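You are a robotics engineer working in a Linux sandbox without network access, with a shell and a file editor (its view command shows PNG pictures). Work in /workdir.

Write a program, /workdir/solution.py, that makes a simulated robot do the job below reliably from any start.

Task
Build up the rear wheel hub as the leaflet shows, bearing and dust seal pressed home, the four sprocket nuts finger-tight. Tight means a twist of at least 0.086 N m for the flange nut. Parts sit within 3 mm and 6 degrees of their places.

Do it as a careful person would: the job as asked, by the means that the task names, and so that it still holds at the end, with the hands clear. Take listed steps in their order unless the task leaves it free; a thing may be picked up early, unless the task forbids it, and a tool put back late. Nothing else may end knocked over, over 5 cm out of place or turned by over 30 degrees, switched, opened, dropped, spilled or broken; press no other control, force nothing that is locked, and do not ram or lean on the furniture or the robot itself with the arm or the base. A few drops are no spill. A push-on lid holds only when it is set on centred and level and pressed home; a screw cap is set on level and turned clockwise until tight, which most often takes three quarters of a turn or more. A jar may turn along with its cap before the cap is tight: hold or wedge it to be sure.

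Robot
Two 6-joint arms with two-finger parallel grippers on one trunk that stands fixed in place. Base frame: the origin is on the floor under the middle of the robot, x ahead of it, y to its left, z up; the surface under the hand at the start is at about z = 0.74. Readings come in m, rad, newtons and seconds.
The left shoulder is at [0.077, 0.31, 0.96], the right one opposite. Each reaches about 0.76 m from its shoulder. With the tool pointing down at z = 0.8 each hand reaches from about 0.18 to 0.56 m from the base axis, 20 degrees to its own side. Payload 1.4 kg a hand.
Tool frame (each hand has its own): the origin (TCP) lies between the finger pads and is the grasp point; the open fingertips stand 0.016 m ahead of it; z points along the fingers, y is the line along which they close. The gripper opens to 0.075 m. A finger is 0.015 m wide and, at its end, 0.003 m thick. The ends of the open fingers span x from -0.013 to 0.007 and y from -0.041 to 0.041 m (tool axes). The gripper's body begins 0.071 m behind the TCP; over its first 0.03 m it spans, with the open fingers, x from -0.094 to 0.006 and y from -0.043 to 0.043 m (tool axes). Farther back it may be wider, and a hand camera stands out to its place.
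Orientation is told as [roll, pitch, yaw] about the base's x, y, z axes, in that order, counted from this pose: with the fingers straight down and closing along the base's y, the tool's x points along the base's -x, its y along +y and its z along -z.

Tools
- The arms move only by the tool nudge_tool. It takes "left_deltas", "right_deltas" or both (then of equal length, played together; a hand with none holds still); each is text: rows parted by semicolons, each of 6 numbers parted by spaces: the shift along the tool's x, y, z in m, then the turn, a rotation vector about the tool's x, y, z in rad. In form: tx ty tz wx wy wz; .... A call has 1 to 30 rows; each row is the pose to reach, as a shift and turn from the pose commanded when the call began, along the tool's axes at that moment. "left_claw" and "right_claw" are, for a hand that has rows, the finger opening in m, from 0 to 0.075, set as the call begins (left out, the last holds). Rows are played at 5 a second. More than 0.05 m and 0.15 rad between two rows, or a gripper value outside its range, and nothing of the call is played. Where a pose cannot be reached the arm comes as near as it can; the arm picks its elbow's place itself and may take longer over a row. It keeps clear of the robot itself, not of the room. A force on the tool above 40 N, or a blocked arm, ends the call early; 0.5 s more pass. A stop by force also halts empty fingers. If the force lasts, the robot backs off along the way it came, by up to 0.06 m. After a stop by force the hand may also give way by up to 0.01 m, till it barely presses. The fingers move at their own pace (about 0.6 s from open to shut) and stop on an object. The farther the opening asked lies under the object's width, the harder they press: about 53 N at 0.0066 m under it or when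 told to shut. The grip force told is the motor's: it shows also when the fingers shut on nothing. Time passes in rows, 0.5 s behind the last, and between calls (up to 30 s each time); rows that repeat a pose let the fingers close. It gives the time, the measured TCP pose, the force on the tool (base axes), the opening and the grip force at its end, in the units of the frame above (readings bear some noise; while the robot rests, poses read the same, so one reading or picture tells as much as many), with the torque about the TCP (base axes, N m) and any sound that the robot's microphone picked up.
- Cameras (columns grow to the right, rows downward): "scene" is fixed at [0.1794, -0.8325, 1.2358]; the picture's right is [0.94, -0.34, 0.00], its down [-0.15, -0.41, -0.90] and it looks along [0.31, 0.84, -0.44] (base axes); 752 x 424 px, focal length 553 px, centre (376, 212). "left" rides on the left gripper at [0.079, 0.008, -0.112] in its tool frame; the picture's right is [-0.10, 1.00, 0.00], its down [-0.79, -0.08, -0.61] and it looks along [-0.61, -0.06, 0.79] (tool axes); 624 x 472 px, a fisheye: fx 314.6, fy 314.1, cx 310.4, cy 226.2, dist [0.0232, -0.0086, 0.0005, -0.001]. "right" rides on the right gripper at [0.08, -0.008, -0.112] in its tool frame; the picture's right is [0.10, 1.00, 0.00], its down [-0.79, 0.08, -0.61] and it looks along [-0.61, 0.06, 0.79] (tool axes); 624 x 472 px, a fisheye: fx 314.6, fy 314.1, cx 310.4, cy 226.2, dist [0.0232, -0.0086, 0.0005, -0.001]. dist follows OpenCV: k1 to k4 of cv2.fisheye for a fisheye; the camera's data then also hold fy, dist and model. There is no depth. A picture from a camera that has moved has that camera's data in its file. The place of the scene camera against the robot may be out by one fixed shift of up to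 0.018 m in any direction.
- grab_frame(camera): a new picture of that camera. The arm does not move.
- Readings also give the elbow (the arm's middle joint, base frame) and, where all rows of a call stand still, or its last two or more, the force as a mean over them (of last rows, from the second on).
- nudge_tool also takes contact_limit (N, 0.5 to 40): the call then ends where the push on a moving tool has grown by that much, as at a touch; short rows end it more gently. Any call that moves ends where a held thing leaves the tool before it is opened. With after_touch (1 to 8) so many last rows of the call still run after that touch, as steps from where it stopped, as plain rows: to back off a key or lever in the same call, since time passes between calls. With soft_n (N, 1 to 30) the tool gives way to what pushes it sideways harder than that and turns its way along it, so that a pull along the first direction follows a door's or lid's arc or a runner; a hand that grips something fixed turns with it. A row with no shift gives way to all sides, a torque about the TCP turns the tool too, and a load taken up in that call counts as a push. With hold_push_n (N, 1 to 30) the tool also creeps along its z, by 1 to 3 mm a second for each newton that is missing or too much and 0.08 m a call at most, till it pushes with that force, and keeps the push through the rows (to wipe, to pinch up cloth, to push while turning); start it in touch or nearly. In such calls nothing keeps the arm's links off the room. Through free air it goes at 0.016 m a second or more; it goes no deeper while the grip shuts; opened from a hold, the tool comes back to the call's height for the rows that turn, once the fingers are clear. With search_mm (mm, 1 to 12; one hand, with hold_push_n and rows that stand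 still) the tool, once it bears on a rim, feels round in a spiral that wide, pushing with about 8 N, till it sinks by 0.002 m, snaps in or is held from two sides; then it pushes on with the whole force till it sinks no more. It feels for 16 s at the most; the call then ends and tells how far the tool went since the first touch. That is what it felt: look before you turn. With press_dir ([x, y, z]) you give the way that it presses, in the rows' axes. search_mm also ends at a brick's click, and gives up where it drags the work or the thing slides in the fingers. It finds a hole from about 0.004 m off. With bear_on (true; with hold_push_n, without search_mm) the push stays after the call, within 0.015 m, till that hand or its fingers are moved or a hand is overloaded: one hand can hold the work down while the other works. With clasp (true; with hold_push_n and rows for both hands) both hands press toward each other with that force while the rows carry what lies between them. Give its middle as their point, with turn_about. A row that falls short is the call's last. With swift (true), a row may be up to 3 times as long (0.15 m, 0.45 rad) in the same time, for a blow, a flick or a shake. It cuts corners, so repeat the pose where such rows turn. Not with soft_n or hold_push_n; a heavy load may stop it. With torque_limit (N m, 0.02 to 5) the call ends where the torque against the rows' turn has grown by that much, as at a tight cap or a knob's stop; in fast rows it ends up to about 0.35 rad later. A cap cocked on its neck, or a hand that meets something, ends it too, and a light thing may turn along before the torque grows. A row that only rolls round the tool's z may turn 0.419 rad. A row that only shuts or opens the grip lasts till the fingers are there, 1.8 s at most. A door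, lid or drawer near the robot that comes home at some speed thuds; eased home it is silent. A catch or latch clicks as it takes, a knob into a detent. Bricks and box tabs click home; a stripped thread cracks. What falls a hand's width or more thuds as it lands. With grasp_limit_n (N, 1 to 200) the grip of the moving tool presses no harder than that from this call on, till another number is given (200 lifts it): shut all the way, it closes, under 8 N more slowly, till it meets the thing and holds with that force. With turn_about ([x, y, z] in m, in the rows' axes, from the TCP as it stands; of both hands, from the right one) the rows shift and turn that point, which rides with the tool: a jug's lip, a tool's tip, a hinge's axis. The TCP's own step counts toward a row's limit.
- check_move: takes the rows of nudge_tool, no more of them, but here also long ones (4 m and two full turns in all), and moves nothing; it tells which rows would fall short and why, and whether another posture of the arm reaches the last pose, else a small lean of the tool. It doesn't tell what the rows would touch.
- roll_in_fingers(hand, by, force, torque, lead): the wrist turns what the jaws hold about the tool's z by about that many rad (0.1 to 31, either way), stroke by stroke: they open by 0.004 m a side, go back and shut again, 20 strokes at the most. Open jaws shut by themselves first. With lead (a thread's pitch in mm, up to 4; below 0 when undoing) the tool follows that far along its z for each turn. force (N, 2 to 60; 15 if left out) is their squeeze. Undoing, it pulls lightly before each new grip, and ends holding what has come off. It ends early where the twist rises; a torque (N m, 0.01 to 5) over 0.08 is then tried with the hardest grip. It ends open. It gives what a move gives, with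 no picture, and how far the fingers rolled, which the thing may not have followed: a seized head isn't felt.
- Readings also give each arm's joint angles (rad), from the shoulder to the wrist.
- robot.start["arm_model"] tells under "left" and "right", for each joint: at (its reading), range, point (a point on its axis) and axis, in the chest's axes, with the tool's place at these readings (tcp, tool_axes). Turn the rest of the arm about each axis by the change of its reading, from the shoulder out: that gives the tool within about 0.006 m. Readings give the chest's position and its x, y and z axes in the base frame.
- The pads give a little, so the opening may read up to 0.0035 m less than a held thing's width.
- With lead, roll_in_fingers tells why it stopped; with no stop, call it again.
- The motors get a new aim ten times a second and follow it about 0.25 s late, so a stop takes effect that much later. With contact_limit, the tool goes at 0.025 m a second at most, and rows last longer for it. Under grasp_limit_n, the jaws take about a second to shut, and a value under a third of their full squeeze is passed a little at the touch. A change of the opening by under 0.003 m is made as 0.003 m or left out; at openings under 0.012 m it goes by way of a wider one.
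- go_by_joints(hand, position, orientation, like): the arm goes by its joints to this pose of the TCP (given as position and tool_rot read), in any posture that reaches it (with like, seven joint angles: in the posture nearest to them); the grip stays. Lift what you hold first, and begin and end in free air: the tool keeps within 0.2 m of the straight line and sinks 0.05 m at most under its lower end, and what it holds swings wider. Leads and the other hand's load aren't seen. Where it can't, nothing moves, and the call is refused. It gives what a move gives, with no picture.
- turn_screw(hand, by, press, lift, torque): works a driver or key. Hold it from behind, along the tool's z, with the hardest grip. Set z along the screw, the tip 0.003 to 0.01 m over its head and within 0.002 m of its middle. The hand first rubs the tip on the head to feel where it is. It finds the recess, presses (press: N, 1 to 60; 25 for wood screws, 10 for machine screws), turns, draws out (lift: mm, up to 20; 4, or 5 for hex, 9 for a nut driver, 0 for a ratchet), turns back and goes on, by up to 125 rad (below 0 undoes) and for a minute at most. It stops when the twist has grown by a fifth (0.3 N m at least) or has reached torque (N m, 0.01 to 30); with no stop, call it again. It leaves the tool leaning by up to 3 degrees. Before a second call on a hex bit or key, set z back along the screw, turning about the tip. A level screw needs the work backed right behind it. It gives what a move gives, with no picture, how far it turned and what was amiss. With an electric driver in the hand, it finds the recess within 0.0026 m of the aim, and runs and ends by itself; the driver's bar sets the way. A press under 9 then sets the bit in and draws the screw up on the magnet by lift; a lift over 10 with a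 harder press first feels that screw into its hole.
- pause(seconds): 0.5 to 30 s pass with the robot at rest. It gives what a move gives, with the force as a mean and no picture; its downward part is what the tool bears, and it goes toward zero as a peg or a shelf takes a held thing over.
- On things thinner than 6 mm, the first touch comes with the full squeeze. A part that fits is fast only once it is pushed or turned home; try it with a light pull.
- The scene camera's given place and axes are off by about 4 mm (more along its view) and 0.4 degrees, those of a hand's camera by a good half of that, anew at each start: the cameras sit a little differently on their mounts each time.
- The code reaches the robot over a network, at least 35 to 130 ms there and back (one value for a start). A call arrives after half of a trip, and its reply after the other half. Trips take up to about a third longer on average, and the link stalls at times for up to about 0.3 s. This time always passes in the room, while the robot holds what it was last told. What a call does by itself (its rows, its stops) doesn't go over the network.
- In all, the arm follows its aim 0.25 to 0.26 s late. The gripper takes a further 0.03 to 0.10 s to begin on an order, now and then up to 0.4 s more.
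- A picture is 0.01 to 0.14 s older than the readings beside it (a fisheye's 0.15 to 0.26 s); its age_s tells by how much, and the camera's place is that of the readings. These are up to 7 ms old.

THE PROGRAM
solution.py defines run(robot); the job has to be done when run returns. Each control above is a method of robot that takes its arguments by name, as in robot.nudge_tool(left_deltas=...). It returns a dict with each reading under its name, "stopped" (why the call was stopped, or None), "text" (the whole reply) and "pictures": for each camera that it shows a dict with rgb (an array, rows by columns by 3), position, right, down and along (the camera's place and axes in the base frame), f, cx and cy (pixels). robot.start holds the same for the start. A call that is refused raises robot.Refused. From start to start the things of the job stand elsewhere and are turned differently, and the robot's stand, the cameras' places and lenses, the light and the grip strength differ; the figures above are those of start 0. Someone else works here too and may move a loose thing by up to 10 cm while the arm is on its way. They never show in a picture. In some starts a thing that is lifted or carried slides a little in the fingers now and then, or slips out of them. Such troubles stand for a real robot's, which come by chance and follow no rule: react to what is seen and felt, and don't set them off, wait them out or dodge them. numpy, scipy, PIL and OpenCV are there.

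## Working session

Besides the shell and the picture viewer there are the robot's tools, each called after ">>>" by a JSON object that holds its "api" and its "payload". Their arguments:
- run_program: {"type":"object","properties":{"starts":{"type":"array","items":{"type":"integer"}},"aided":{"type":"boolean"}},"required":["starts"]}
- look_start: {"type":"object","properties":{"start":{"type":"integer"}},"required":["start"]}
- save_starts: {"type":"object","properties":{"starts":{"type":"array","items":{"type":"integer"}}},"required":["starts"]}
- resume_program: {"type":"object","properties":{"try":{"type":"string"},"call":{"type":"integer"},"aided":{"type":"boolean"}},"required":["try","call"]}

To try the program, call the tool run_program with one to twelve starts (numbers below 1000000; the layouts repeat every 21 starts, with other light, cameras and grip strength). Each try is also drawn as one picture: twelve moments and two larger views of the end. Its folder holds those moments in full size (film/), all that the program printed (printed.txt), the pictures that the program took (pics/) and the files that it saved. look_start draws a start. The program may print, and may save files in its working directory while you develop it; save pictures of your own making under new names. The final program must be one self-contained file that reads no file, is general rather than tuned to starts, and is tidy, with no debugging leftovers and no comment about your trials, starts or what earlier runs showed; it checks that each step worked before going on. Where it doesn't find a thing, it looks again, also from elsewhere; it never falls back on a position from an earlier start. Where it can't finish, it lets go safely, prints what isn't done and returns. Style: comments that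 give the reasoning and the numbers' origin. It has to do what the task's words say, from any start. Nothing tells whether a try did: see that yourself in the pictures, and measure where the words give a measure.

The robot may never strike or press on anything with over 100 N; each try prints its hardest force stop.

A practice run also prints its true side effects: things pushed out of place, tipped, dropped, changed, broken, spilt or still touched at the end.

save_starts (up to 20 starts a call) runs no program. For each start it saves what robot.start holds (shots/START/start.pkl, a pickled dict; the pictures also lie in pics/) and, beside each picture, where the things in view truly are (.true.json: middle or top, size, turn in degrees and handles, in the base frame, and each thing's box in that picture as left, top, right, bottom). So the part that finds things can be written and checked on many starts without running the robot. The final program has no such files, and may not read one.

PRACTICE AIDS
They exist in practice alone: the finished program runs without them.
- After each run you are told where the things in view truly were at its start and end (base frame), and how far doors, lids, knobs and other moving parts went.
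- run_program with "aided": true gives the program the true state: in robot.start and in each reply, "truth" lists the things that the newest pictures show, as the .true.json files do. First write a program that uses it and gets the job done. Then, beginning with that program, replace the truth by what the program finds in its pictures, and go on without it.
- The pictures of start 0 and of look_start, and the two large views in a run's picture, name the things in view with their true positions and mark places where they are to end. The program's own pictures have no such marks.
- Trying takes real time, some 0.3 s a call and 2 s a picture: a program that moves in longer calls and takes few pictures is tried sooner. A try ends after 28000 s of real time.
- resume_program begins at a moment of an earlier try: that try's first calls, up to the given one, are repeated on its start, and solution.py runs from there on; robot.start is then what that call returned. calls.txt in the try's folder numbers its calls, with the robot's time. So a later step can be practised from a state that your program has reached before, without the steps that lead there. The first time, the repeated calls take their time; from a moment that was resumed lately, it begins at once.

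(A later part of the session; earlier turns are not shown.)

```bash
cd /workdir; cat src/g_job*
```

```text
# ---------------------------------------------------------------- the job

Plan = collections.namedtuple("Plan", "cost hand part grasp width goal")
# Heights of a part's foot over that of its base (the hub, later the carrier), in mm: at home, resting on the rim of its
# hole, where it is let down to, and below which it may be let go, if no more than `astray`. Small parts first feel for
# the rim, `aside` from the hole. The seal's rubber clings to the rim while it is held, and drops in once it is let go.
# In its place a part matches its picture by at least `match`; a bare stud half matches a nut.
Seat = collections.namedtuple("Seat", "home rim low inside aside astray match", defaults=(0, 4, DOUBTFUL))
SEATS = {TUBES: Seat(15, 49.7, 42, 46.5, 5), BEARINGS: Seat(50, 61.5, 52, 58.8, 5), DAMPERS: Seat(38, 62, 46, 57),
         CARRIERS: Seat(45.5, 61.5, 45, 50), UNITS: Seat(45.5, 61.5, 45, 50), SPROCKETS: Seat(24.3, 41, 38, 39.7),
         NUTS: Seat(30.3, 41, 37, 39.9, 6.5, astray=2, match=SURE), SEALS: Seat(29, 37, 32, 38.5, astray=1.3),
         COLLARS: Seat(29, 36, 29, 33, 5, match=0.52)}
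HOVER = 5.5                      # how many mm over the rim a part is lined up
# A hole takes a part from 1.5 mm off. If the pictures mislead by more, landing at these shifts makes up for it.
DITHER = np.array([(0, 0), (0, 0), (1.3, 0), (-1.3, 0), (0, 1.3), (0, -1.3)]) * MM
POCKETS = [turn(z=yaw + np.pi / 4) @ shift(POCKET * MM) for yaw in QUARTERS]
CROSSWISE = [shift(*np.array(STUDS[index]) * MM) for index in (0, 2, 1, 3)]
SURVEY = [(0.4, 0.45), (0.64, 0.45), (0.68, 0.16), (0.54, 0.02), (0.4, 0.13)]     # places to look at, on each hand's side
TRIES = 12                       # how often a step is begun before it is given up
NUT_RANGE = 0.42                 # within this of a shoulder, upright fingers reach all studs of the hub
PITCH, STROKE, NUT_CLAW = 1.25 * MM, 120 * DEG, 22 * MM
# How far apart the fingertips stand to press on a part, and the forces that they try. Above 40 N the robot stops.
PUSH_FIT = (4, *range(10, 39, 4))
PRESSES = {TUBES: (0.012, (3, 6)), BEARINGS: (0.027, PUSH_FIT), DAMPERS: (0.03, (3, 6)), CARRIERS: (0.042, (4, 10, 16)),
           UNITS: (0.042, (4, 10)), SPROCKETS: (0.06, (3, 6)), SEALS: (0.028, PUSH_FIT), COLLARS: (0.014, (3, 8, 14))}
# Pushes (down, x, y) that rock the carrier to and fro, too lightly to slide the hub on the bench.
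ROCKING = [(12, 0, 0)] + [(12, side * force * np.cos(way), side * force * np.sin(way))
                          for force in (6, 9, 11) for way in np.arange(4) * np.pi / 4 for side in (1, -1)]


class Job:
    def __init__(self, robot):
        self.bench, readings = Bench(), dict(robot.start)
        self.refusal = robot.Refused
        self.hands = [Hand(robot, side, readings, self.bench) for side in SHOULDERS]
        self.base = None             # the part that the next ones are lined up with
        self.base_yaw = 0.0          # its turn as last seen with nothing in the way
        self.base_seen = True        # whether the last look at it found it
        self.site = None             # where the hub is to be built up
        self.rack = None             # where the sprocket's rack is, and where the sprocket is to be drawn to
        self.latest = None, None     # the part that was last put in, and its place
        self.pending = None          # the same, as long as it may not be home yet

    def use(self, hand):
        """Gets the other hand out of the way."""
        for other in self.hands:
            if other is not hand:
                other.park()
        return hand

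    def nearest_hand(self, place):
        return min(self.hands, key=lambda hand: hand.range(place))

    # -- getting to know the arms and the bench

    def get_bearings(self):
        self.bench.parts, calibration, views = [], Calibration(self.hands), []
        for hand in self.hands:
            views += [self.use(hand).look_at((x, y * np.sign(SHOULDERS[hand.side][1]), TABLE), (0.33, 0.38, 0.44)) for x, y in SURVEY]
        for view in views[::2]:
            calibration.add_fingers(view)
        hub = self.spot_hub(views, calibration)
        for hand in self.hands[::-1]:
            views += self.circle_hub(self.use(hand), hub, calibration)
        self.map_bench(views, hub)
        # Parts to both sides of the hub extend the calibration over the bench.
        for part in self.bench.all(CARRIERS) + self.bench.all(DAMPERS):
            for view in self.bench.best_views(views, part.kind, part.pose, part)[:8]:
                fit = self.bench.refine(view, part.shape, part.pose, spread(10, 10, 5, 8), 8, part)
                if fit.match > SURE:
                    calibration.add(view, fit, part)
        misses = calibration.solve()
        LOG("cal", np.percentile(misses, (50, 75, 90, 100)), len(misses))
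        # With six values each, sightings that agree have squared misses of up to some 20.
        if np.percentile(misses, 85) > 50:
            raise Setback("the pictures don't agree on where the arms are")
        self.map_bench(views, hub)
        LOG("missing", [kind.name for kind in self.bench.missing()], self.bench.leaflet)
        # Nothing is to be stood on a part that has been overlooked.
        for kind in self.bench.missing():
            self.look_for(kind, kind.count)
        LOG("missing", [kind.name for kind in self.bench.missing()])

    def spot_hub(self, views, calibration):
        """Finds the hub while the cameras' places are still degrees off."""
        found = []
        for view in sorted(views, key=lambda view: abs(view.eye[1])):
            for _, guess in itertools.islice(self.bench.patches([view], HUBS), 4):
                if self.bench.best_views([view], HUBS, guess):
                    found.append((view.seek(HUB, guess, 30), view))
            if found and max(fit.match for fit, _ in found) > SURE:
                fit, view = max(found, key=lambda pair: pair[0].match)
                self.base = Part(HUBS, fit.pose)
                self.bench.parts.append(self.base)
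                calibration.add(view, fit, self.base)
                calibration.solve()
                return self.base
        raise Setback("the hub isn't to be seen")

    def circle_hub(self, hand, hub, calibration):
        """Looks at the hub from postures that differ as much as they can, and calibrates the arm on it."""
        for farthest, lean in ((0.3, 0.65), (0.35, 0.75), (0.45, 0.85)):
            poses = hand.vantages(hub.pose[:3, 3] + 0.05 * UP, np.arange(0.2, farthest + 0.01, 0.05), (-1.1, -0.55, 0, 0.55, 1.1), (-0.8, 0, 0.8))
            poses = poses[(poses[:, 2, 3] > TABLE + 0.135) & (poses[:, 2, 2] < -np.cos(lean))]
            if len(poses) > 15:
                break
        joints, order, views = hand.solve(poses) * [2, 2, 2, 1.5, 1.5, 0.7], [0], []
        while len(order) < min(8, len(poses)):
            order.append(length(joints[:, None] - joints[order]).min(axis=1).argmax())
        for pose in poses[sorted(order, key=lambda index: joints[index, 5]) if len(poses) else []]:
            hand.travel(pose, 0.05, rest=4)
            view = hand.look()
            fit = view.seek(HUB, hub.pose, 60)
            LOG("circle", hand.side, fit.match, offset(hub.pose, fit.pose))
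            if fit.match > SURE:
                calibration.add(view, fit, hub)
                calibration.add_fingers(view)
                calibration.solve()
                views.append(view)
        if len(views) < 3:
            raise Setback("too few views of the hub")
        return views

    def map_bench(self, views, hub):
        for view in views:
            view.locate()
        self.bench.parts = [hub]
        self.bench.chart(views)
        self.bench.search(views)
        self.rack = next(([part.pose[:2, 3]] * 2 for part in self.bench.all(SPROCKETS)), None)

    def look_for(self, kind, count, last=None, looks=30):
        """Looks until so many parts of a kind are known: where one was last or may be, then ever farther away."""
        anywhere = [np.array([x, y]) for x in (0.4, 0.55, 0.7) for y in np.arange(-0.6, 0.55, 0.16)]
        anywhere.sort(key=lambda place: -self.bench.gaps(place) if last is None else length(place - last))
        views, seen, distances = [], [], (0.22 if kind.radius < 0.02 else 0.26, 0.3, 0.35, 0.42)
        while len(self.bench.all(kind)) < count:
            hints = [place for _, which, place in sorted(self.bench.hints, key=lambda hint: -hint[0])
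                     if which is kind and (last is None or length(place - last) < 0.2)]
            places = [place for place in [last] + hints + anywhere if place is not None and all(length(place - done) > 0.04 for done in seen)]
            if not places or len(seen) == looks:
                return False
            seen.append(places[0])
            try:
                views.append(self.use(self.nearest_hand(places[0])).look_at((*places[0], TABLE), distances))
            except Setback as setback:
                print("Setback:", setback)
                continue
            self.bench.review(views[-1])
            self.bench.search(views[-3:])
            LOG("find", kind.name, places[0], [kind.name for kind in self.bench.missing()])
        return True

    def look_aloft(self, kind, place, least):
        """Looks from two sides for a part that has fallen among or onto others near this place. Returns whether there is one."""
        known = len(self.bench.all(kind))
        if self.bench.gaps(place) < kind.radius + 0.06:
            hand, point = self.use(self.nearest_hand(place)), (*place, TABLE + HUB.height)
            views = [hand.look_at(point, (0.2, 0.24, 0.28, 0.34), swing) for swing in (0.8, -0.8)]
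            self.bench.search(views)
            part = len(self.bench.all(kind)) == known and self.bench.search_aloft(views, kind, place, least)
            if part and self.mislaid(kind) and length(offset(self.base.pose @ self.latest[1], part.pose)[:2]) < 2.5 * MM:
                self.resume(part)
        return len(self.bench.all(kind)) > known

    def mislaid(self, kind):
        """Whether the part that was last put in is of this kind, and has been missed in its place."""
        part, _ = self.latest
        return part and part.kind is kind and part not in self.bench.parts

    def resume(self, part):
        """Takes that part to be in its place after all."""
        part.fitted, self.pending, self.latest = True, (part, self.latest[1]), (None, None)

    def look_for_lost(self):
        """A part that lies where it isn't known might be knocked over, so it is looked for at once."""
        while self.bench.lost:
            kind, place = self.bench.lost[0]
            count = min(len(self.bench.all(kind)) + 1, kind.count)
            try:
                # Among other parts much matches by chance: at first only a clear find counts there.
                if not self.look_for(kind, count, place, 1) and not self.look_aloft(kind, place, SURE + 0.04):
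                    self.look_for(kind, count, place, 6)
            finally:
                self.bench.lost.pop(0)

    def find(self, kind):
        """The parts of a kind that are still to be fitted; at least one."""
        self.look_for_lost()
        if not self.look_for(kind, sum(part.fitted for part in self.bench.all(kind)) + 1):
            if not self.look_aloft(kind, self.base.pose[:2, 3], SURE - 0.08) and self.mislaid(kind):
                self.bench.parts.append(self.latest[0])
                self.resume(self.latest[0])
            raise Setback(f"no {kind.name} lies on the bench")
        return [part for part in self.bench.all(kind) if not part.fitted]

    # -- making room

    def in_the_way(self, sites):
        """For each loose part: whether it keeps the hub from being drawn to each of these sites."""
        start, blocking = self.base.pose[:2, 3], {}
        for part in self.bench.parts:
            if part is not self.base:
                gaps = [np.minimum(off_line(disc[:2], start, sites) - 0.012, length(sites - disc[:2]) - 0.02) - disc[2] for disc in part.discs()]
                blocking[part] = np.min(gaps, axis=0) < HUBS.radius
        return blocking

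    def choose_site(self):
        """A place where one hand reaches all studs upright and the other as much as can be, with few parts in the way."""
        main = self.nearest_hand(np.mean([part.pose[:2, 3] for part in self.bench.parts if part.kind in (HUBS, NUTS, CARRIERS, SPROCKETS)], axis=0))
        other = self.hands[1 - self.hands.index(main)]
        sites, margins = GRID[::2, ::2][self.bench.margin[::2, ::2] > 0.06], self.bench.margin[::2, ::2][self.bench.margin[::2, ::2] > 0.06]
        costs = (200 * np.maximum(main.range(sites) - NUT_RANGE + 0.005, 0) + 25 * np.maximum(other.range(sites) - 0.46, 0)
                 + 60 * np.maximum(0.08 - margins, 0) + 2 * length(sites - self.base.pose[:2, 3]))
        costs += sum(blocks * (1 + part.kind.weight / 3) for part, blocks in self.in_the_way(sites).items())
        self.site = sites[costs.argmin()]
        LOG("site", self.site, costs.min(), self.base.pose[:2, 3])

    def spots(self, part):
        """Free places for a part in all its turns, as costs and poses; those near the hub's site cost least."""
        # A part that is tipped out needs room to fall.
        places, radius = GRID[::8, ::8], part.kind.radius + 0.02 * bool(part.kind.flips)
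        room = np.minimum(self.bench.gaps(places, part), off_line(places, self.base.pose[:2, 3], self.site) - HUBS.radius - 0.015) - radius
        if self.rack is not None and part.kind is not SPROCKETS:
            room = np.minimum(room, off_line(places, *self.rack) - radius - 0.11)
        edge, way = self.bench.margin[::8, ::8] - radius, length(places - part.pose[:2, 3])
        far = np.min([hand.range(places) + max(hand.range(self.site) - 0.48, 0) * 2 for hand in self.hands], axis=0)
        costs = 6 * np.maximum(far - 0.44, 0) + 15 * np.maximum(0.05 - room, 0) + 10 * np.maximum(0.05 - edge, 0) + 0.5 * way
        free = (room > 0.02) & (edge > 0.012) & (way > 0.04) & (far < 0.68)
        spins = ALL_TURNS[::2]
        return np.repeat(costs[free], len(spins)), np.array([upright((*place, TABLE)) @ spins for place in places[free]]).reshape(-1, 4, 4)

    def plans(self, hands, part, starts, goals, extra=0, leans=LEANS, rough=False):
        """From each pose in `starts`, the easiest way to take a part and bring it to one of the goals, which may cost `extra`.

        For a part that is slid, each goal is a row of poses along its way.
        """
        ways = goals.reshape(len(goals), -1, 4, 4)
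        grasps, widths, leans, prices = part.kind.grasps(leans, rough)
        # Over a part that lies on others the fingers can't keep clear of those. They only go where they dig in least.
        aloft, but = part.level > TABLE, [part]
        if aloft:
            relief = self.bench.relief(part)
            but += [other for other in self.bench.parts if length(other.pose[:2, 3] - part.pose[:2, 3]) < other.kind.radius + part.kind.radius]
< truncated lines 247-464 >
...= self.land(hand, target, above[2], seat.low * MM)
            if below[2] < seat.inside * MM and length(below[:2] + dither - drift) < seat.astray * MM:
                return
            # The soft arm slips sideways as it lands, and does so alike the next time.
            drift += 0.7 * (np.clip(below[:2] - above[:2], -2.5 * MM, 2.5 * MM) - drift)
        raise Setback(f"the {kind.name} doesn't go in")

    def put_in(self, hand, place):
        """Brings the held part to its place and lets go of it there."""
        seat = SEATS[hand.part.kind]
        self.gauge(hand, place, 25, hand.carry_over(self.base.pose @ place @ shift(z=(seat.rim + HOVER) * MM)))
        try:
            self.lower(hand, place)
        except Setback:
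            # What slips out of the fingers this near its place is first looked for in it.
            if not hand.slipped():
                raise
        hand.part.fitted = True
        self.pending = self.latest = hand.part, place
        hand.let_go(self.base.pose @ place @ shift(z=seat.home * MM))
        hand.rise()

    # -- getting parts home

    def height_of(self, view):
        """How far above home the part that was last put in sits; None, if it doesn't show."""
        part, place = self.pending
        home, others = self.base.pose @ place @ shift(z=SEATS[part.kind].home * MM), self.bench.around(part.pose, part)
        yaws, doubt = (NUTS.yaws(), spread(0.4, 2, 1.5, 10)) if part.kind is NUTS else ([0], spread(0.4, 2, 1.5, 1))
        fits = [view.fit(part.shape, home @ upright((0, 0, lift * MM), yaw), doubt, others)
                for lift in np.arange(0, SEATS[part.kind].rim - SEATS[part.kind].home + 2, 2.5) for yaw in yaws]
        fit = best_fit(fits)
        height = (inverse(home) @ fit.pose)[2, 3]
        LOG("height", part, height, fit, view)
        if fit.match > SEATS[part.kind].match:
            part.pose = fit.pose
            return height
        return None

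    def check(self, hand, pose):
        """The height of the part that was last put in, seen from above this pose of the tool; if need be from other sides."""
        for roll in (0, 0.7, -0.7):
            if roll == 0 or hand.slack(self.base.pose @ shift(z=0.03) @ pose @ turn(z=roll)) > 0.05:
                height = self.height_of(self.visit(hand, pose @ turn(z=roll), SHUT))
                if height is not None:
                    return height
        return self.miss_pending()

    def miss_pending(self):
        (part, _), self.pending = self.pending, None
        self.bench.lose(part)
        raise Setback(f"the {part.kind.name} isn't in its place")

    def pressing(self, top, kind):
        """The hand and the pose of its tool, in the base's frame, that set the fingertips most upright on this point of it."""
        # An arm that reaches far is too soft for a push fit: it is stopped as blocked at some 30 N.
        hands = [self.nearest_hand(self.base.pose[:2, 3])] if kind in (BEARINGS, SEALS) else self.hands
        poses = np.array([top @ spin @ tool_pose((0, 0, 0), 0, lean) @ shift(z=-TIPS)
                          for lean in LEANS[:7] for spin in ALL_TURNS[::12 if kind is DAMPERS else 1]])
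        costs = np.array([hand.effort(shift(z=0.02) @ self.base.pose @ poses, PRESSES[kind][0], 0.015, *self.fitted())
                          + 3 * length(poses[:, :2, 2]) + 0.3 * hand.parked() for hand in hands])
        if np.isinf(costs.min()):
            raise Setback("no way to press")
        side, best = np.unravel_index(costs.argmin(), costs.shape)
        return hands[side], poses[best]

    def press(self, part, hand, pose, opening, forces, proud=0.0):
        """Presses with the tool at this pose on the base, harder and harder until the part snaps. Returns how far above it the tool stays.

        The part may stand higher than that by `proud`.
        """
        hand.travel(shift(z=proud + 0.015) @ self.base.pose @ pose, opening, rest=0)
        hand.arrive(shift(z=proud + 8 * MM) @ self.base.pose @ pose)
        hand.creep(shift(z=-2 * MM) @ self.base.pose @ pose)
        for force in forces:
            stop = hand.bear(*np.atleast_1d(force))
            LOG("press", str(np.round(force)), part.fast, offset(self.base.pose @ pose, hand.pose()))
            if stop or part.fast:
                break
        hand.bear(2)
        view = hand.look()
        self.see_base(view, 10)
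        height = apply(inverse(self.base.pose) @ view.tool, (0, 0, TIPS))[2] - apply(pose, (0, 0, TIPS))[2]
        LOG("tips", height / MM)
        hand.bear(0)
        hand.rise()
        return height

    def seat(self, kind, places):
        """Puts a part of this kind into one of these places, and sees that it is home."""
        if not self.pending:
            self.put_in(*self.fetch(kind, places, self.hands, kind.leans[:4 if kind is SEALS else 6]))
        part, place = self.pending
        opening, forces = PRESSES[kind]
        top = place @ shift(z=SEATS[kind].home * MM + part.shape.height)
        hand, pose = self.pressing(top, kind)
        felt = np.inf
        for attempt in range(4):
            if kind is DAMPERS:
                # Black in a dark pocket shows its height poorly, and it often hangs on a rib: it is pushed down and felt for.
                self.visit(hand, pose, SHUT)
                felt = self.press(part, hand, pose, opening, np.multiply(forces, 1 + attempt / 2), 0.02)
                if felt < -6 * MM:
                    self.miss_pending()
                home, part.pose = felt < 2.5 * MM, self.base.pose @ place @ shift(z=SEATS[kind].home * MM + felt * (felt > 2.5 * MM))
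            else:
                # A picture gives a small part's height only to 3 mm; the fingertips that have pressed on it do better.
                # A push fit stands only 1 mm proud before it is pressed: its snap tells, or else the hardest push.
                height = self.check(hand, pose)
                fast = kind not in (BEARINGS, SEALS) or part.fast or attempt > 1 and felt < 3.5 * MM
                home = fast and (height < 3 * MM or felt < 3.5 * MM)
                if not home and attempt < 3:
                    felt = height + self.press(part, hand, shift(z=height) @ pose, opening, forces)
            if home:
                part.fast, self.pending = True, None
                return part
        part.fitted, part.jammed, part.level, self.pending = False, True, part.pose[2, 3] + MM, None
        raise Setback(f"the {kind.name} doesn't sit right, and has to come out again")

    def fit_tube(self):
        # Someone may have moved the hub again. While it is empty, it can be drawn back.
        if not self.pending and (not self.base.fitted or length(self.base.pose[:2, 3] - self.site) > 0.03):
            self.base.fitted = False
            self.draw_hub_near()
        self.seat(TUBES, [np.eye(4)])

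    def fit_damper(self):
        filled = [part.pose[:2, 3] for part in self.bench.all(DAMPERS) if part.fitted]
        self.seat(DAMPERS, [place for place in POCKETS if all(length((self.base.pose @ place)[:2, 3] - at) > 0.02 for at in filled)])

    def fit_carrier(self, kind=CARRIERS):
        self.base = self.seat(kind, [np.eye(4)])
        self.base.level = TABLE + SEATS[CARRIERS].home * MM

    def fit_sprocket(self):
        self.seat(SPROCKETS, [np.eye(4)])
        self.base.shape = CROWN

    def fit_nut(self, stud):
        """Sets a nut on a stud and runs it down, a third of a turn a stroke."""
        hand, at, home = self.nearest_hand(self.base.pose[:2, 3]), (self.base.pose @ stud)[:3, 3], SEATS[NUTS].home * MM
        # A stroke is centred on the middle of the wrist's roll. There the arm reaches least far, and may need a little lean.
        ahead = heading(at - SHOULDERS[hand.side])
        lean = next((lean for lean in LEANS[:3] if hand.slack(tool_pose(at + 0.075 * UP, ahead, lean)) > 0.1), LEANS[3])
        start = stud @ turn(z=ahead + STROKE / 2 - yaw_of(self.base.pose))
        if not self.pending:
            self.fetch(NUTS, [stud], [hand], (lean,))
            self.put_in(hand, start @ turn(z=-heading(-inverse(hand.grip)[:3, 0])))
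        grasp = tool_pose((0, 0, home + 5.5 * MM), 0, lean) @ shift(z=-TIPS)

        def swept(share):
            """The tool's pose when so much of a stroke is done."""
            return self.base.pose @ start @ upright((0, 0, max(height - share * PITCH / 3, 0)), -share * STROKE) @ grasp

        height = self.check(hand, start @ grasp)
        hand.travel(shift(z=0.02) @ swept(0), NUT_CLAW, rest=0)
        hand.arrive(swept(0))
        trim = np.zeros(3)
        for count in range(1, 31):
            tight = self.twist(hand, swept)
            if not 9.5 * MM < hand.opening() < 18 * MM:
                raise Setback("the fingers miss the nut")
            if tight:
                hand.work_jaws(NUT_CLAW)
                hand.rise()
                if self.check(hand, start @ grasp) > 3.5 * MM:
                    raise Setback("the nut is tight before it is down")
                self.pending = None
                return
            height -= PITCH / 3
            back = [hand.solve(shift(*trim * min(2 - 2 * share, 1)) @ swept(share)) for share in np.r_[np.linspace(1, 0, 17)[1:], 0]]
            hand.move([hand.aim] * 2 + hand.through(back, 0.02), NUT_CLAW)
            # Friction and sag leave the way back some millimetres short, alike each time.
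            trim = np.clip(trim + 0.5 * offset(hand.pose(), swept(0))[:3], -5 * MM, 5 * MM)
            LOG("stroke", count, height, offset(swept(0), hand.pose()))
            if count % 3 == 0:
                view = hand.look()
                self.see_base(view, 15)
                height = self.height_of(view) or height
        raise Setback("the nut doesn't run down")

    @staticmethod
    def twist(hand, swept):
        """One stroke with the fingers shut. Returns whether the nut has become tight."""
        shares = np.r_[np.linspace(0, 1, 17)[1:], 1]
        path = [hand.aim] * 3 + hand.through([hand.solve(swept(share)) for share in shares], 0.02)
        while hand.play(path, 0, torque_limit=0.15):
            # The roll joint gives 0.1 rad per N m and has 0.1 N m of friction: a lag of 0.033 rad is a twist of over 0.2 N m.
            here = hand.pose()
            for angle in np.arange(1, 13) * 0.025:
                hand.move([hand.solve(here @ turn(z=angle))] * 2, 0)
                LOG("lag", angle, (hand.aim - hand.joints())[5], hand.readings[hand.side + "_wrist_torque"][2])
                if (hand.aim - hand.joints())[5] > 0.033:
                    return True
            done = offset(hand.pose(), swept(0))[5] / STROKE
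            path = hand.through([hand.solve(swept(share)) for share in shares if share > done], 0.02)
        return False

    def secure_bearing(self):
        """A jolt through the carrier can pop the bearing. Rocking the carrier under pressure mostly works it home again.

        Otherwise the carrier comes off, with all that is on it, for the bearing to be pressed by itself.
        """
        (hub,), (bearing,), opening = self.bench.all(HUBS), self.bench.all(BEARINGS), PRESSES[SEALS][0]
        for _ in range(3):
            if not bearing.fast and self.base is not hub:
                hand, pose = self.pressing(shift(z=SEATS[SEALS].home * MM + SEAL.height), SEALS)
                self.visit(hand, pose, SHUT)
                self.press(bearing, hand, pose, opening, ROCKING)
        if not bearing.fast and self.base is not hub:
            self.bench.unite(self.base)
            self.base = hub
        if not bearing.fast and not self.pending:
            while (unit := self.find(UNITS)[0]).level > TABLE:
                self.set_aside(unit, self.fitting(UNITS, [np.eye(4)], self.hands, UNITS.leans))
            self.pending = bearing, np.eye(4)
        if self.pending and self.pending[0] is bearing:
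            self.seat(BEARINGS, [np.eye(4)])
        if self.base is hub:
            self.fit_carrier(UNITS)
        if not bearing.fast:
            raise Setback("the bearing has come loose again")

    # -- carrying on after setbacks

    def recover(self):
        """Frees the hands (a part that is still held is stood on the bench), and looks for what got lost."""
        for hand in self.hands:
            part = hand.part
            if part and (hand.slipped() or (hand.pose() @ hand.grip)[2, 3] < TABLE + 0.015):
                self.bench.lose(hand.let_go(hand.pose() @ hand.grip))
            elif part:
                hand.rise()
                costs, goals = self.spots(part)
                hand.set_down(goals[(costs + hand.effort(goals @ inverse(hand.grip), hand.width + 0.01, 0.02)).argmin()])
                # It may not have gone in because it isn't what it was taken for, or not that way up.
                self.bench.lose(part)
            elif hand.readings[hand.side + "_grip_force"] > 3:
                hand.work_jaws(hand.opening() + GAP)
            hand.rise()
        if not self.base_seen:
            # From 0.35 m the search in one picture covers the 0.1 m by which someone may have moved it.
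            place = self.base.pose[:3, 3]
            self.see_base(self.use(self.nearest_hand(place[:2])).look_at(place, (0.35, 0.42, 0.3)), 25)
        self.look_for_lost()

    def persevere(self, step):
        """Does a step, with fresh tries after setbacks. Returns whether it got done."""
        for hand in self.hands:
            hand.tried = []
        for _ in range(TRIES):
            try:
                self.recover()
                step()
                return True
            except (Setback, self.refusal) as setback:
                print("Setback:", setback)
        return False

    def withdraw(self):
        for hand in self.hands:
            hand.park()

    def steps(self):
        """The leaflet's steps, in its order."""
        centre = [np.eye(4)]
        return ([("finding the parts", self.get_bearings), ("drawing the hub near", self.draw_hub_near),
                 ("distance tube", self.fit_tube), ("bearing", lambda: self.seat(BEARINGS, centre))]
                + [(f"damper {number}", self.fit_damper) for number in (1, 2, 3, 4)]
                + [("carrier", self.fit_carrier), ("sprocket", self.fit_sprocket)]
                + [(f"nut {number}", functools.partial(self.fit_nut, stud)) for number, stud in enumerate(CROSSWISE, 1)]
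                + [("dust seal", lambda: self.seat(SEALS, centre)), ("bearing still fast", self.secure_bearing),
                   ("collar", lambda: self.seat(COLLARS, centre)), ("bearing fast at the end", self.secure_bearing)])


def run(robot):
    job = Job(robot)
    left = job.steps()
    while left and job.persevere(left[0][1]):
        print("Done:", left.pop(0)[0])
    job.persevere(job.withdraw)
    print("Not done: " + ", ".join(name for name, _ in left) if left else "The hub is built up.")
```

```bash
cd /workdir; sed -n 245,466p src/g_job.py
```

```text
            relief = self.bench.relief(part)
            but += [other for other in self.bench.parts if length(other.pose[:2, 3] - part.pose[:2, 3]) < other.kind.radius + part.kind.radius]
        plans = [Plan(np.inf, *[None] * 5)] * len(starts)
        for hand in hands:
            def taking(picks):
                poses = starts[:, None] @ grasps[picks]
                return (hand.effort(poses, widths[picks] + GAP, 0.03, *but) + 0.4 * hand.blinded(poses, *but) + 0.25 * hand.repeats(poses)
                        + (100 * hand.digs(poses, widths[picks] + GAP, relief) if aloft else 0))

            def putting(picks):
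                return (hand.effort(ways[:, :, None] @ grasps[picks], widths[picks] + 0.01, 0.02, *but).max(axis=1).T + extra).T

            # The end with the fewer poses tells which grasps of each lean are worth trying at the other.
            costs = prices + (taking if len(starts) < len(goals) else putting)(slice(None)).min(axis=0)
            few = 200 // max(len(starts), len(goals)) + 3
            picks = [index for value in set(leans) for index in np.argsort(np.where(leans == value, costs, np.inf))[:few]
                     if leans[index] == value and np.isfinite(costs[index])]
            if picks:
                ends = putting(picks)
                for start, totals in enumerate(taking(picks) + prices[picks] + ends.min(axis=0)):
                    best = totals.argmin()
                    if totals[best] < plans[start].cost:
                        plans[start] = Plan(totals[best], hand, part, grasps[picks[best]], widths[picks[best]], ways[ends[:, best].argmin(), -1])
        return plans

    def best_move(self, part, goals, costs, leans):
        """The easiest plan that takes a part to one of many goals, trying the cheapest goals first."""
        starts = part.pose @ part.kind.likenesses() if part.kind.flips else part.pose[None]
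        for best in np.array_split(costs.argsort(), len(costs) // 500 + 1) if len(costs) else []:
            plan, start = min(zip(self.plans(self.hands, part, starts, goals[best], costs[best], leans, rough=True), starts), key=lambda pair: pair[0].cost)
            if plan.hand:
                part.pose = start
                return plan
        return None

    def slide(self, part, goals, costs):
        """Drags a heavy part to one of these goals that no other part keeps it from. Returns whether there was a way."""
        runs = offset(part.pose, goals) * [1, 1, 0, 0, 0, 1]
        ways = np.array([[moved(part.pose, run * share) for share in (0.25, 0.5, 0.75, 1)] for run in runs])
        room = min(self.bench.gaps(part.pose[:2, 3], part), part.kind.radius + 0.008)
        free = self.bench.gaps(ways[..., :2, 3], part).min(axis=1) > room - MM
        plan = self.best_move(part, ways[free], costs[free], LEANS)
        if plan:
            LOG("drag", plan)
            self.use(plan.hand).take(part, plan.grasp, plan.width)
            plan.hand.drag(plan.goal)
        return bool(plan)

    def set_aside(self, part, onward=None, depth=2):
        """Moves a part to a free place from where `onward` costs little, and turns it over if it has fallen.

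        If it can't be lifted, it is dragged or raked nearer, or its nearest neighbour is moved.
        """
        costs, goals = self.spots(part)
        if part.kind.flips:
            flipped = np.concatenate([shift(z=2 * MM) @ goals @ flip for flip in part.kind.flips])
            plan = self.best_move(part, flipped, np.add.outer(np.linspace(0, 0.5, len(part.kind.flips)), costs).ravel(), FLIP_LEANS)
            if plan:
                LOG("flip", plan)
                self.use(plan.hand).take(part, plan.grasp, plan.width)
                return plan.hand.tip_out(plan.goal)
        elif onward and len(goals):
            # A light part may get there in several moves.
            costs += np.minimum([plan.cost for plan in onward(part, goals)], np.inf if part.kind is SPROCKETS else 2.5) * 1.5
        plan, hand = self.best_move(part, goals, costs, part.kind.leans), self.nearest_hand(part.pose[:2, 3])
        if plan:
            LOG("ferry", plan)
            self.use(plan.hand).take(part, plan.grasp, plan.width)
            return plan.hand.set_down(plan.goal)
        lane = [part.pose[:2, 3]] * 2
        if part.kind is SPROCKETS and len(goals):
            unturned = abs(offset(part.pose, goals)[:, 5]) < 0.3
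            if self.slide(part, goals[unturned], costs[unturned]):
                return None
            lane = self.rack = [lane[0], goals[costs.argmin(), :2, 3]]
        elif hand.range(lane[0]) > 0.62 and self.use(hand).rake(part):
            return None
        gaps = {other: off_line(other.pose[:2, 3], *lane) - other.kind.radius for other in self.bench.parts
                if other is not part and other is not self.base and not other.fitted}
        # What lies farther off than the hand is long can't be what hinders it.
        if not depth or min(gaps.values(), default=1) > part.kind.radius + 0.15:
            raise Setback(f"no way to take the {part.kind.name}")
        return self.set_aside(min(gaps, key=gaps.get), None, depth - 1)

    def draw_hub_near(self):
        """The hub stands beyond the reach of upright fingers, so it is slid to the front of the bench."""
        self.base, = self.find(HUBS)
        self.choose_site()
        hub, tolerance = self.base, 8 * MM
        for _ in range(14):
            self.look_for_lost()
            blocking = [part for part, blocks in self.in_the_way(self.site).items() if blocks]
            if length(hub.pose[:2, 3] - self.site) < tolerance:
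                hub.fitted = True
                return
            if blocking:
                self.set_aside(min(blocking, key=lambda part: part.kind.weight + part.pose[0, 3]))
                continue
            yaws = np.arange(-2, 3) * 0.3
            # The soft arm trails by some 7 mm as it drags.
            way, tolerance = self.site - hub.pose[:2, 3], tolerance + 3 * MM
            goals = np.array([upright((*self.site + way / length(way) * 7 * MM, TABLE), yaw_of(hub.pose) + yaw) for yaw in yaws])
            if not self.slide(hub, goals, 0.3 * abs(yaws)):
                raise Setback("no way to take hold of the hub")
        raise Setback("the hub doesn't get to its place")

    # -- putting parts in

    def fitted(self):
        return [part for part in self.bench.parts if part.fitted]

    def see_base(self, view, pixels, *held):
        """Takes the base's pose from a view, and that of the parts on it along with it."""
        base, fitted = self.base, self.fitted()
        riders = [part for part in fitted if part is not base and (part.kind is not SPROCKETS or base.shape is not CROWN)]
        if UNIT in [shape for shape, _ in held] + [part.shape for part in riders]:
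            return               # It covers the hub.

        def others(pose):
            change = pose @ inverse(base.pose)
            return [(part.shape, change @ part.pose) for part in riders] + self.bench.around(pose, *fitted) + list(held)

        def fit_from(start):
            return view.fit(base.shape, start, spread(3, 2, 0.6, 0.5 if held else 3), others(start), reach=5)

        # A held part hides the studs or ribs that tell the turn.
        guess = upright((*base.pose[:2, 3], base.level), self.base_yaw if held else yaw_of(base.pose))
        fit = best_fit(map(fit_from, (guess, view.slide(base.shape, guess, pixels, others(guess)))))
        if not held:
            if fit.match < DOUBTFUL + 0.1:
                fit = best_fit([fit, view.seek(base.shape, guess, 130)])
            fits = [fit] + [fit_from(upright((*fit.pose[:2, 3], base.level), yaw_of(guess) + yaw)) for yaw in QUARTER_TURN]
            # Ribs or studs that match add at least 0.05; where they are covered, the turn is let be.
            fit = max(fits, key=lambda fit: fit.match - 0.025 * (abs(offset(guess, fit.pose)[5]) > 3 * DEG))
        LOG("base", view, fit, others(fit.pose), held)
        self.base_seen = fit.match > DOUBTFUL
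        if not self.base_seen:
            raise Setback("the hub isn't where it was")
        self.base_yaw = self.base_yaw if held else yaw_of(fit.pose)
        change = fit.pose @ inverse(base.pose)
        for part in fitted:
            part.pose = change @ part.pose

    def visit(self, hand, pose, opening):
        """Looks at the base from above this pose of the tool in its frame. The two arms see it some millimetres apart."""
        pose = self.use(hand).climb(self.base.pose @ pose, self.bench.skyline() + 0.02)[-1]
        hand.travel(pose, opening, rest=4)
        view = hand.look()
        self.see_base(view, 25)
        return view

    def fitting(self, kind, places, hands, leans):
        """A function that plans how a part of this kind gets from each of some poses to above one of these places."""
        hovering = shift(z=(SEATS[kind].rim + HOVER) * MM) @ (ALL_TURNS if kind is NUTS else kind.likenesses())
        return lambda part, starts: self.plans(hands, part, starts, np.concatenate([self.base.pose @ place @ hovering for place in places]), leans=leans)

    def fetch(self, kind, places, hands, leans):
        """Takes a part that can go to one of these places on the base. Returns the hand, and the place as the part will have it."""
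        onward = self.fitting(kind, places, hands, leans)
        for _ in range(7):
            # One that sits askew on the hub comes off first, and is stood on the bench to be taken level.
            loose = self.find(kind)
            loose = [part for part in loose if part.level > TABLE] or loose
            plan = min((onward(part, part.pose[None])[0] for part in loose if part.kind is kind and part.level == TABLE),
                       key=lambda plan: plan.cost, default=None)
            if plan and plan.cost < 1.0:
                LOG("fetch", plan)
                goal = inverse(self.base.pose) @ plan.goal
                self.visit(plan.hand, goal @ plan.grasp, SHUT)
                plan.hand.take(plan.part, plan.grasp, plan.width)
                return plan.hand, goal @ shift(z=-(SEATS[kind].rim + HOVER) * MM)
            self.set_aside(min(loose, key=lambda part: length(part.pose[:2, 3] - self.site)), onward)
        raise Setback(f"no way to bring the {kind.name}")

    def gauge(self, hand, place, pixels=5, view=None):
        """From one view: the held part's shift and turn from its place."""
        view = view or hand.look()
        held = hand.see_held(view, *self.bench.around(self.base.pose))
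        self.see_base(view, pixels, (hand.part.shape, held.pose))
        miss = offset(np.eye(4), inverse(self.base.pose @ place) @ held.pose)
        LOG("gauge", miss, held, view, hand)
        return miss

    def land(self, hand, place, height, low):
        """Lets the held part down from one height over its place to another, and has it bear lightly on what it meets."""
        hand.creep(shift(z=low - height) @ hand.pose())
        hand.bear(2.5)
        return self.gauge(hand, place)

    def touch_off(self, hand, place):
        """A picture gives a small part's direction well and its range poorly. Resting it on the rim, whose height is known, mends that."""
        seat = SEATS[hand.part.kind]
        hand.arrive(self.base.pose @ place @ shift(z=(seat.rim + HOVER + 2) * MM) @ inverse(hand.grip) @ shift(y=seat.aside * MM))
        miss = self.land(hand, place, self.gauge(hand, place)[2], (seat.rim - 3) * MM)
        excess, ray = miss[2] - seat.rim * MM, hand.grip[:3, 3] - hand.mount()[:3, 3]
        LOG("touch", excess / MM)
        if abs(excess) < 5 * MM and abs(length(miss[:2]) - seat.aside * MM) < 3.5 * MM:
            hand.grip = shift(*ray * excess / -(hand.pose()[2, :3] @ ray)) @ hand.grip

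    def line_up(self, hand, place):
        """Brings the held part over a place. Friction scatters the arrivals by a millimetre, so it takes a few."""
        kind = hand.part.kind
        hover, keyed = (SEATS[kind].rim + HOVER) * MM, kind.turns and kind is not NUTS
        for tolerance in np.array([0.6, 0.7, 0.8, 1.0, 1.2, 1.5, 2, 3]) * MM:
            hand.arrive(self.base.pose @ place @ shift(z=hover) @ inverse(hand.grip))
            miss = self.gauge(hand, place)
            if length(miss[:2]) + keyed * abs(miss[5]) * 0.02 < tolerance and abs(miss[2] - hover) < 4 * MM:
                return miss
        raise Setback(f"the {kind.name} doesn't line up")

    def lower(self, hand, place):
        """Lets the held part down until it is seen to have gone into its place."""
        kind, seat = hand.part.kind, SEATS[hand.part.kind]
        if seat.aside:
            self.touch_off(hand, place)
        drift = np.zeros(2)
        for dither in DITHER:
            target = place @ shift(*dither - drift)
            above = self.line_up(hand, target)
            below = self.land(hand, target, above[2], seat.low * MM)
            if below[2] < seat.inside * MM and length(below[:2] + dither - drift) < seat.astray * MM:
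                return
```

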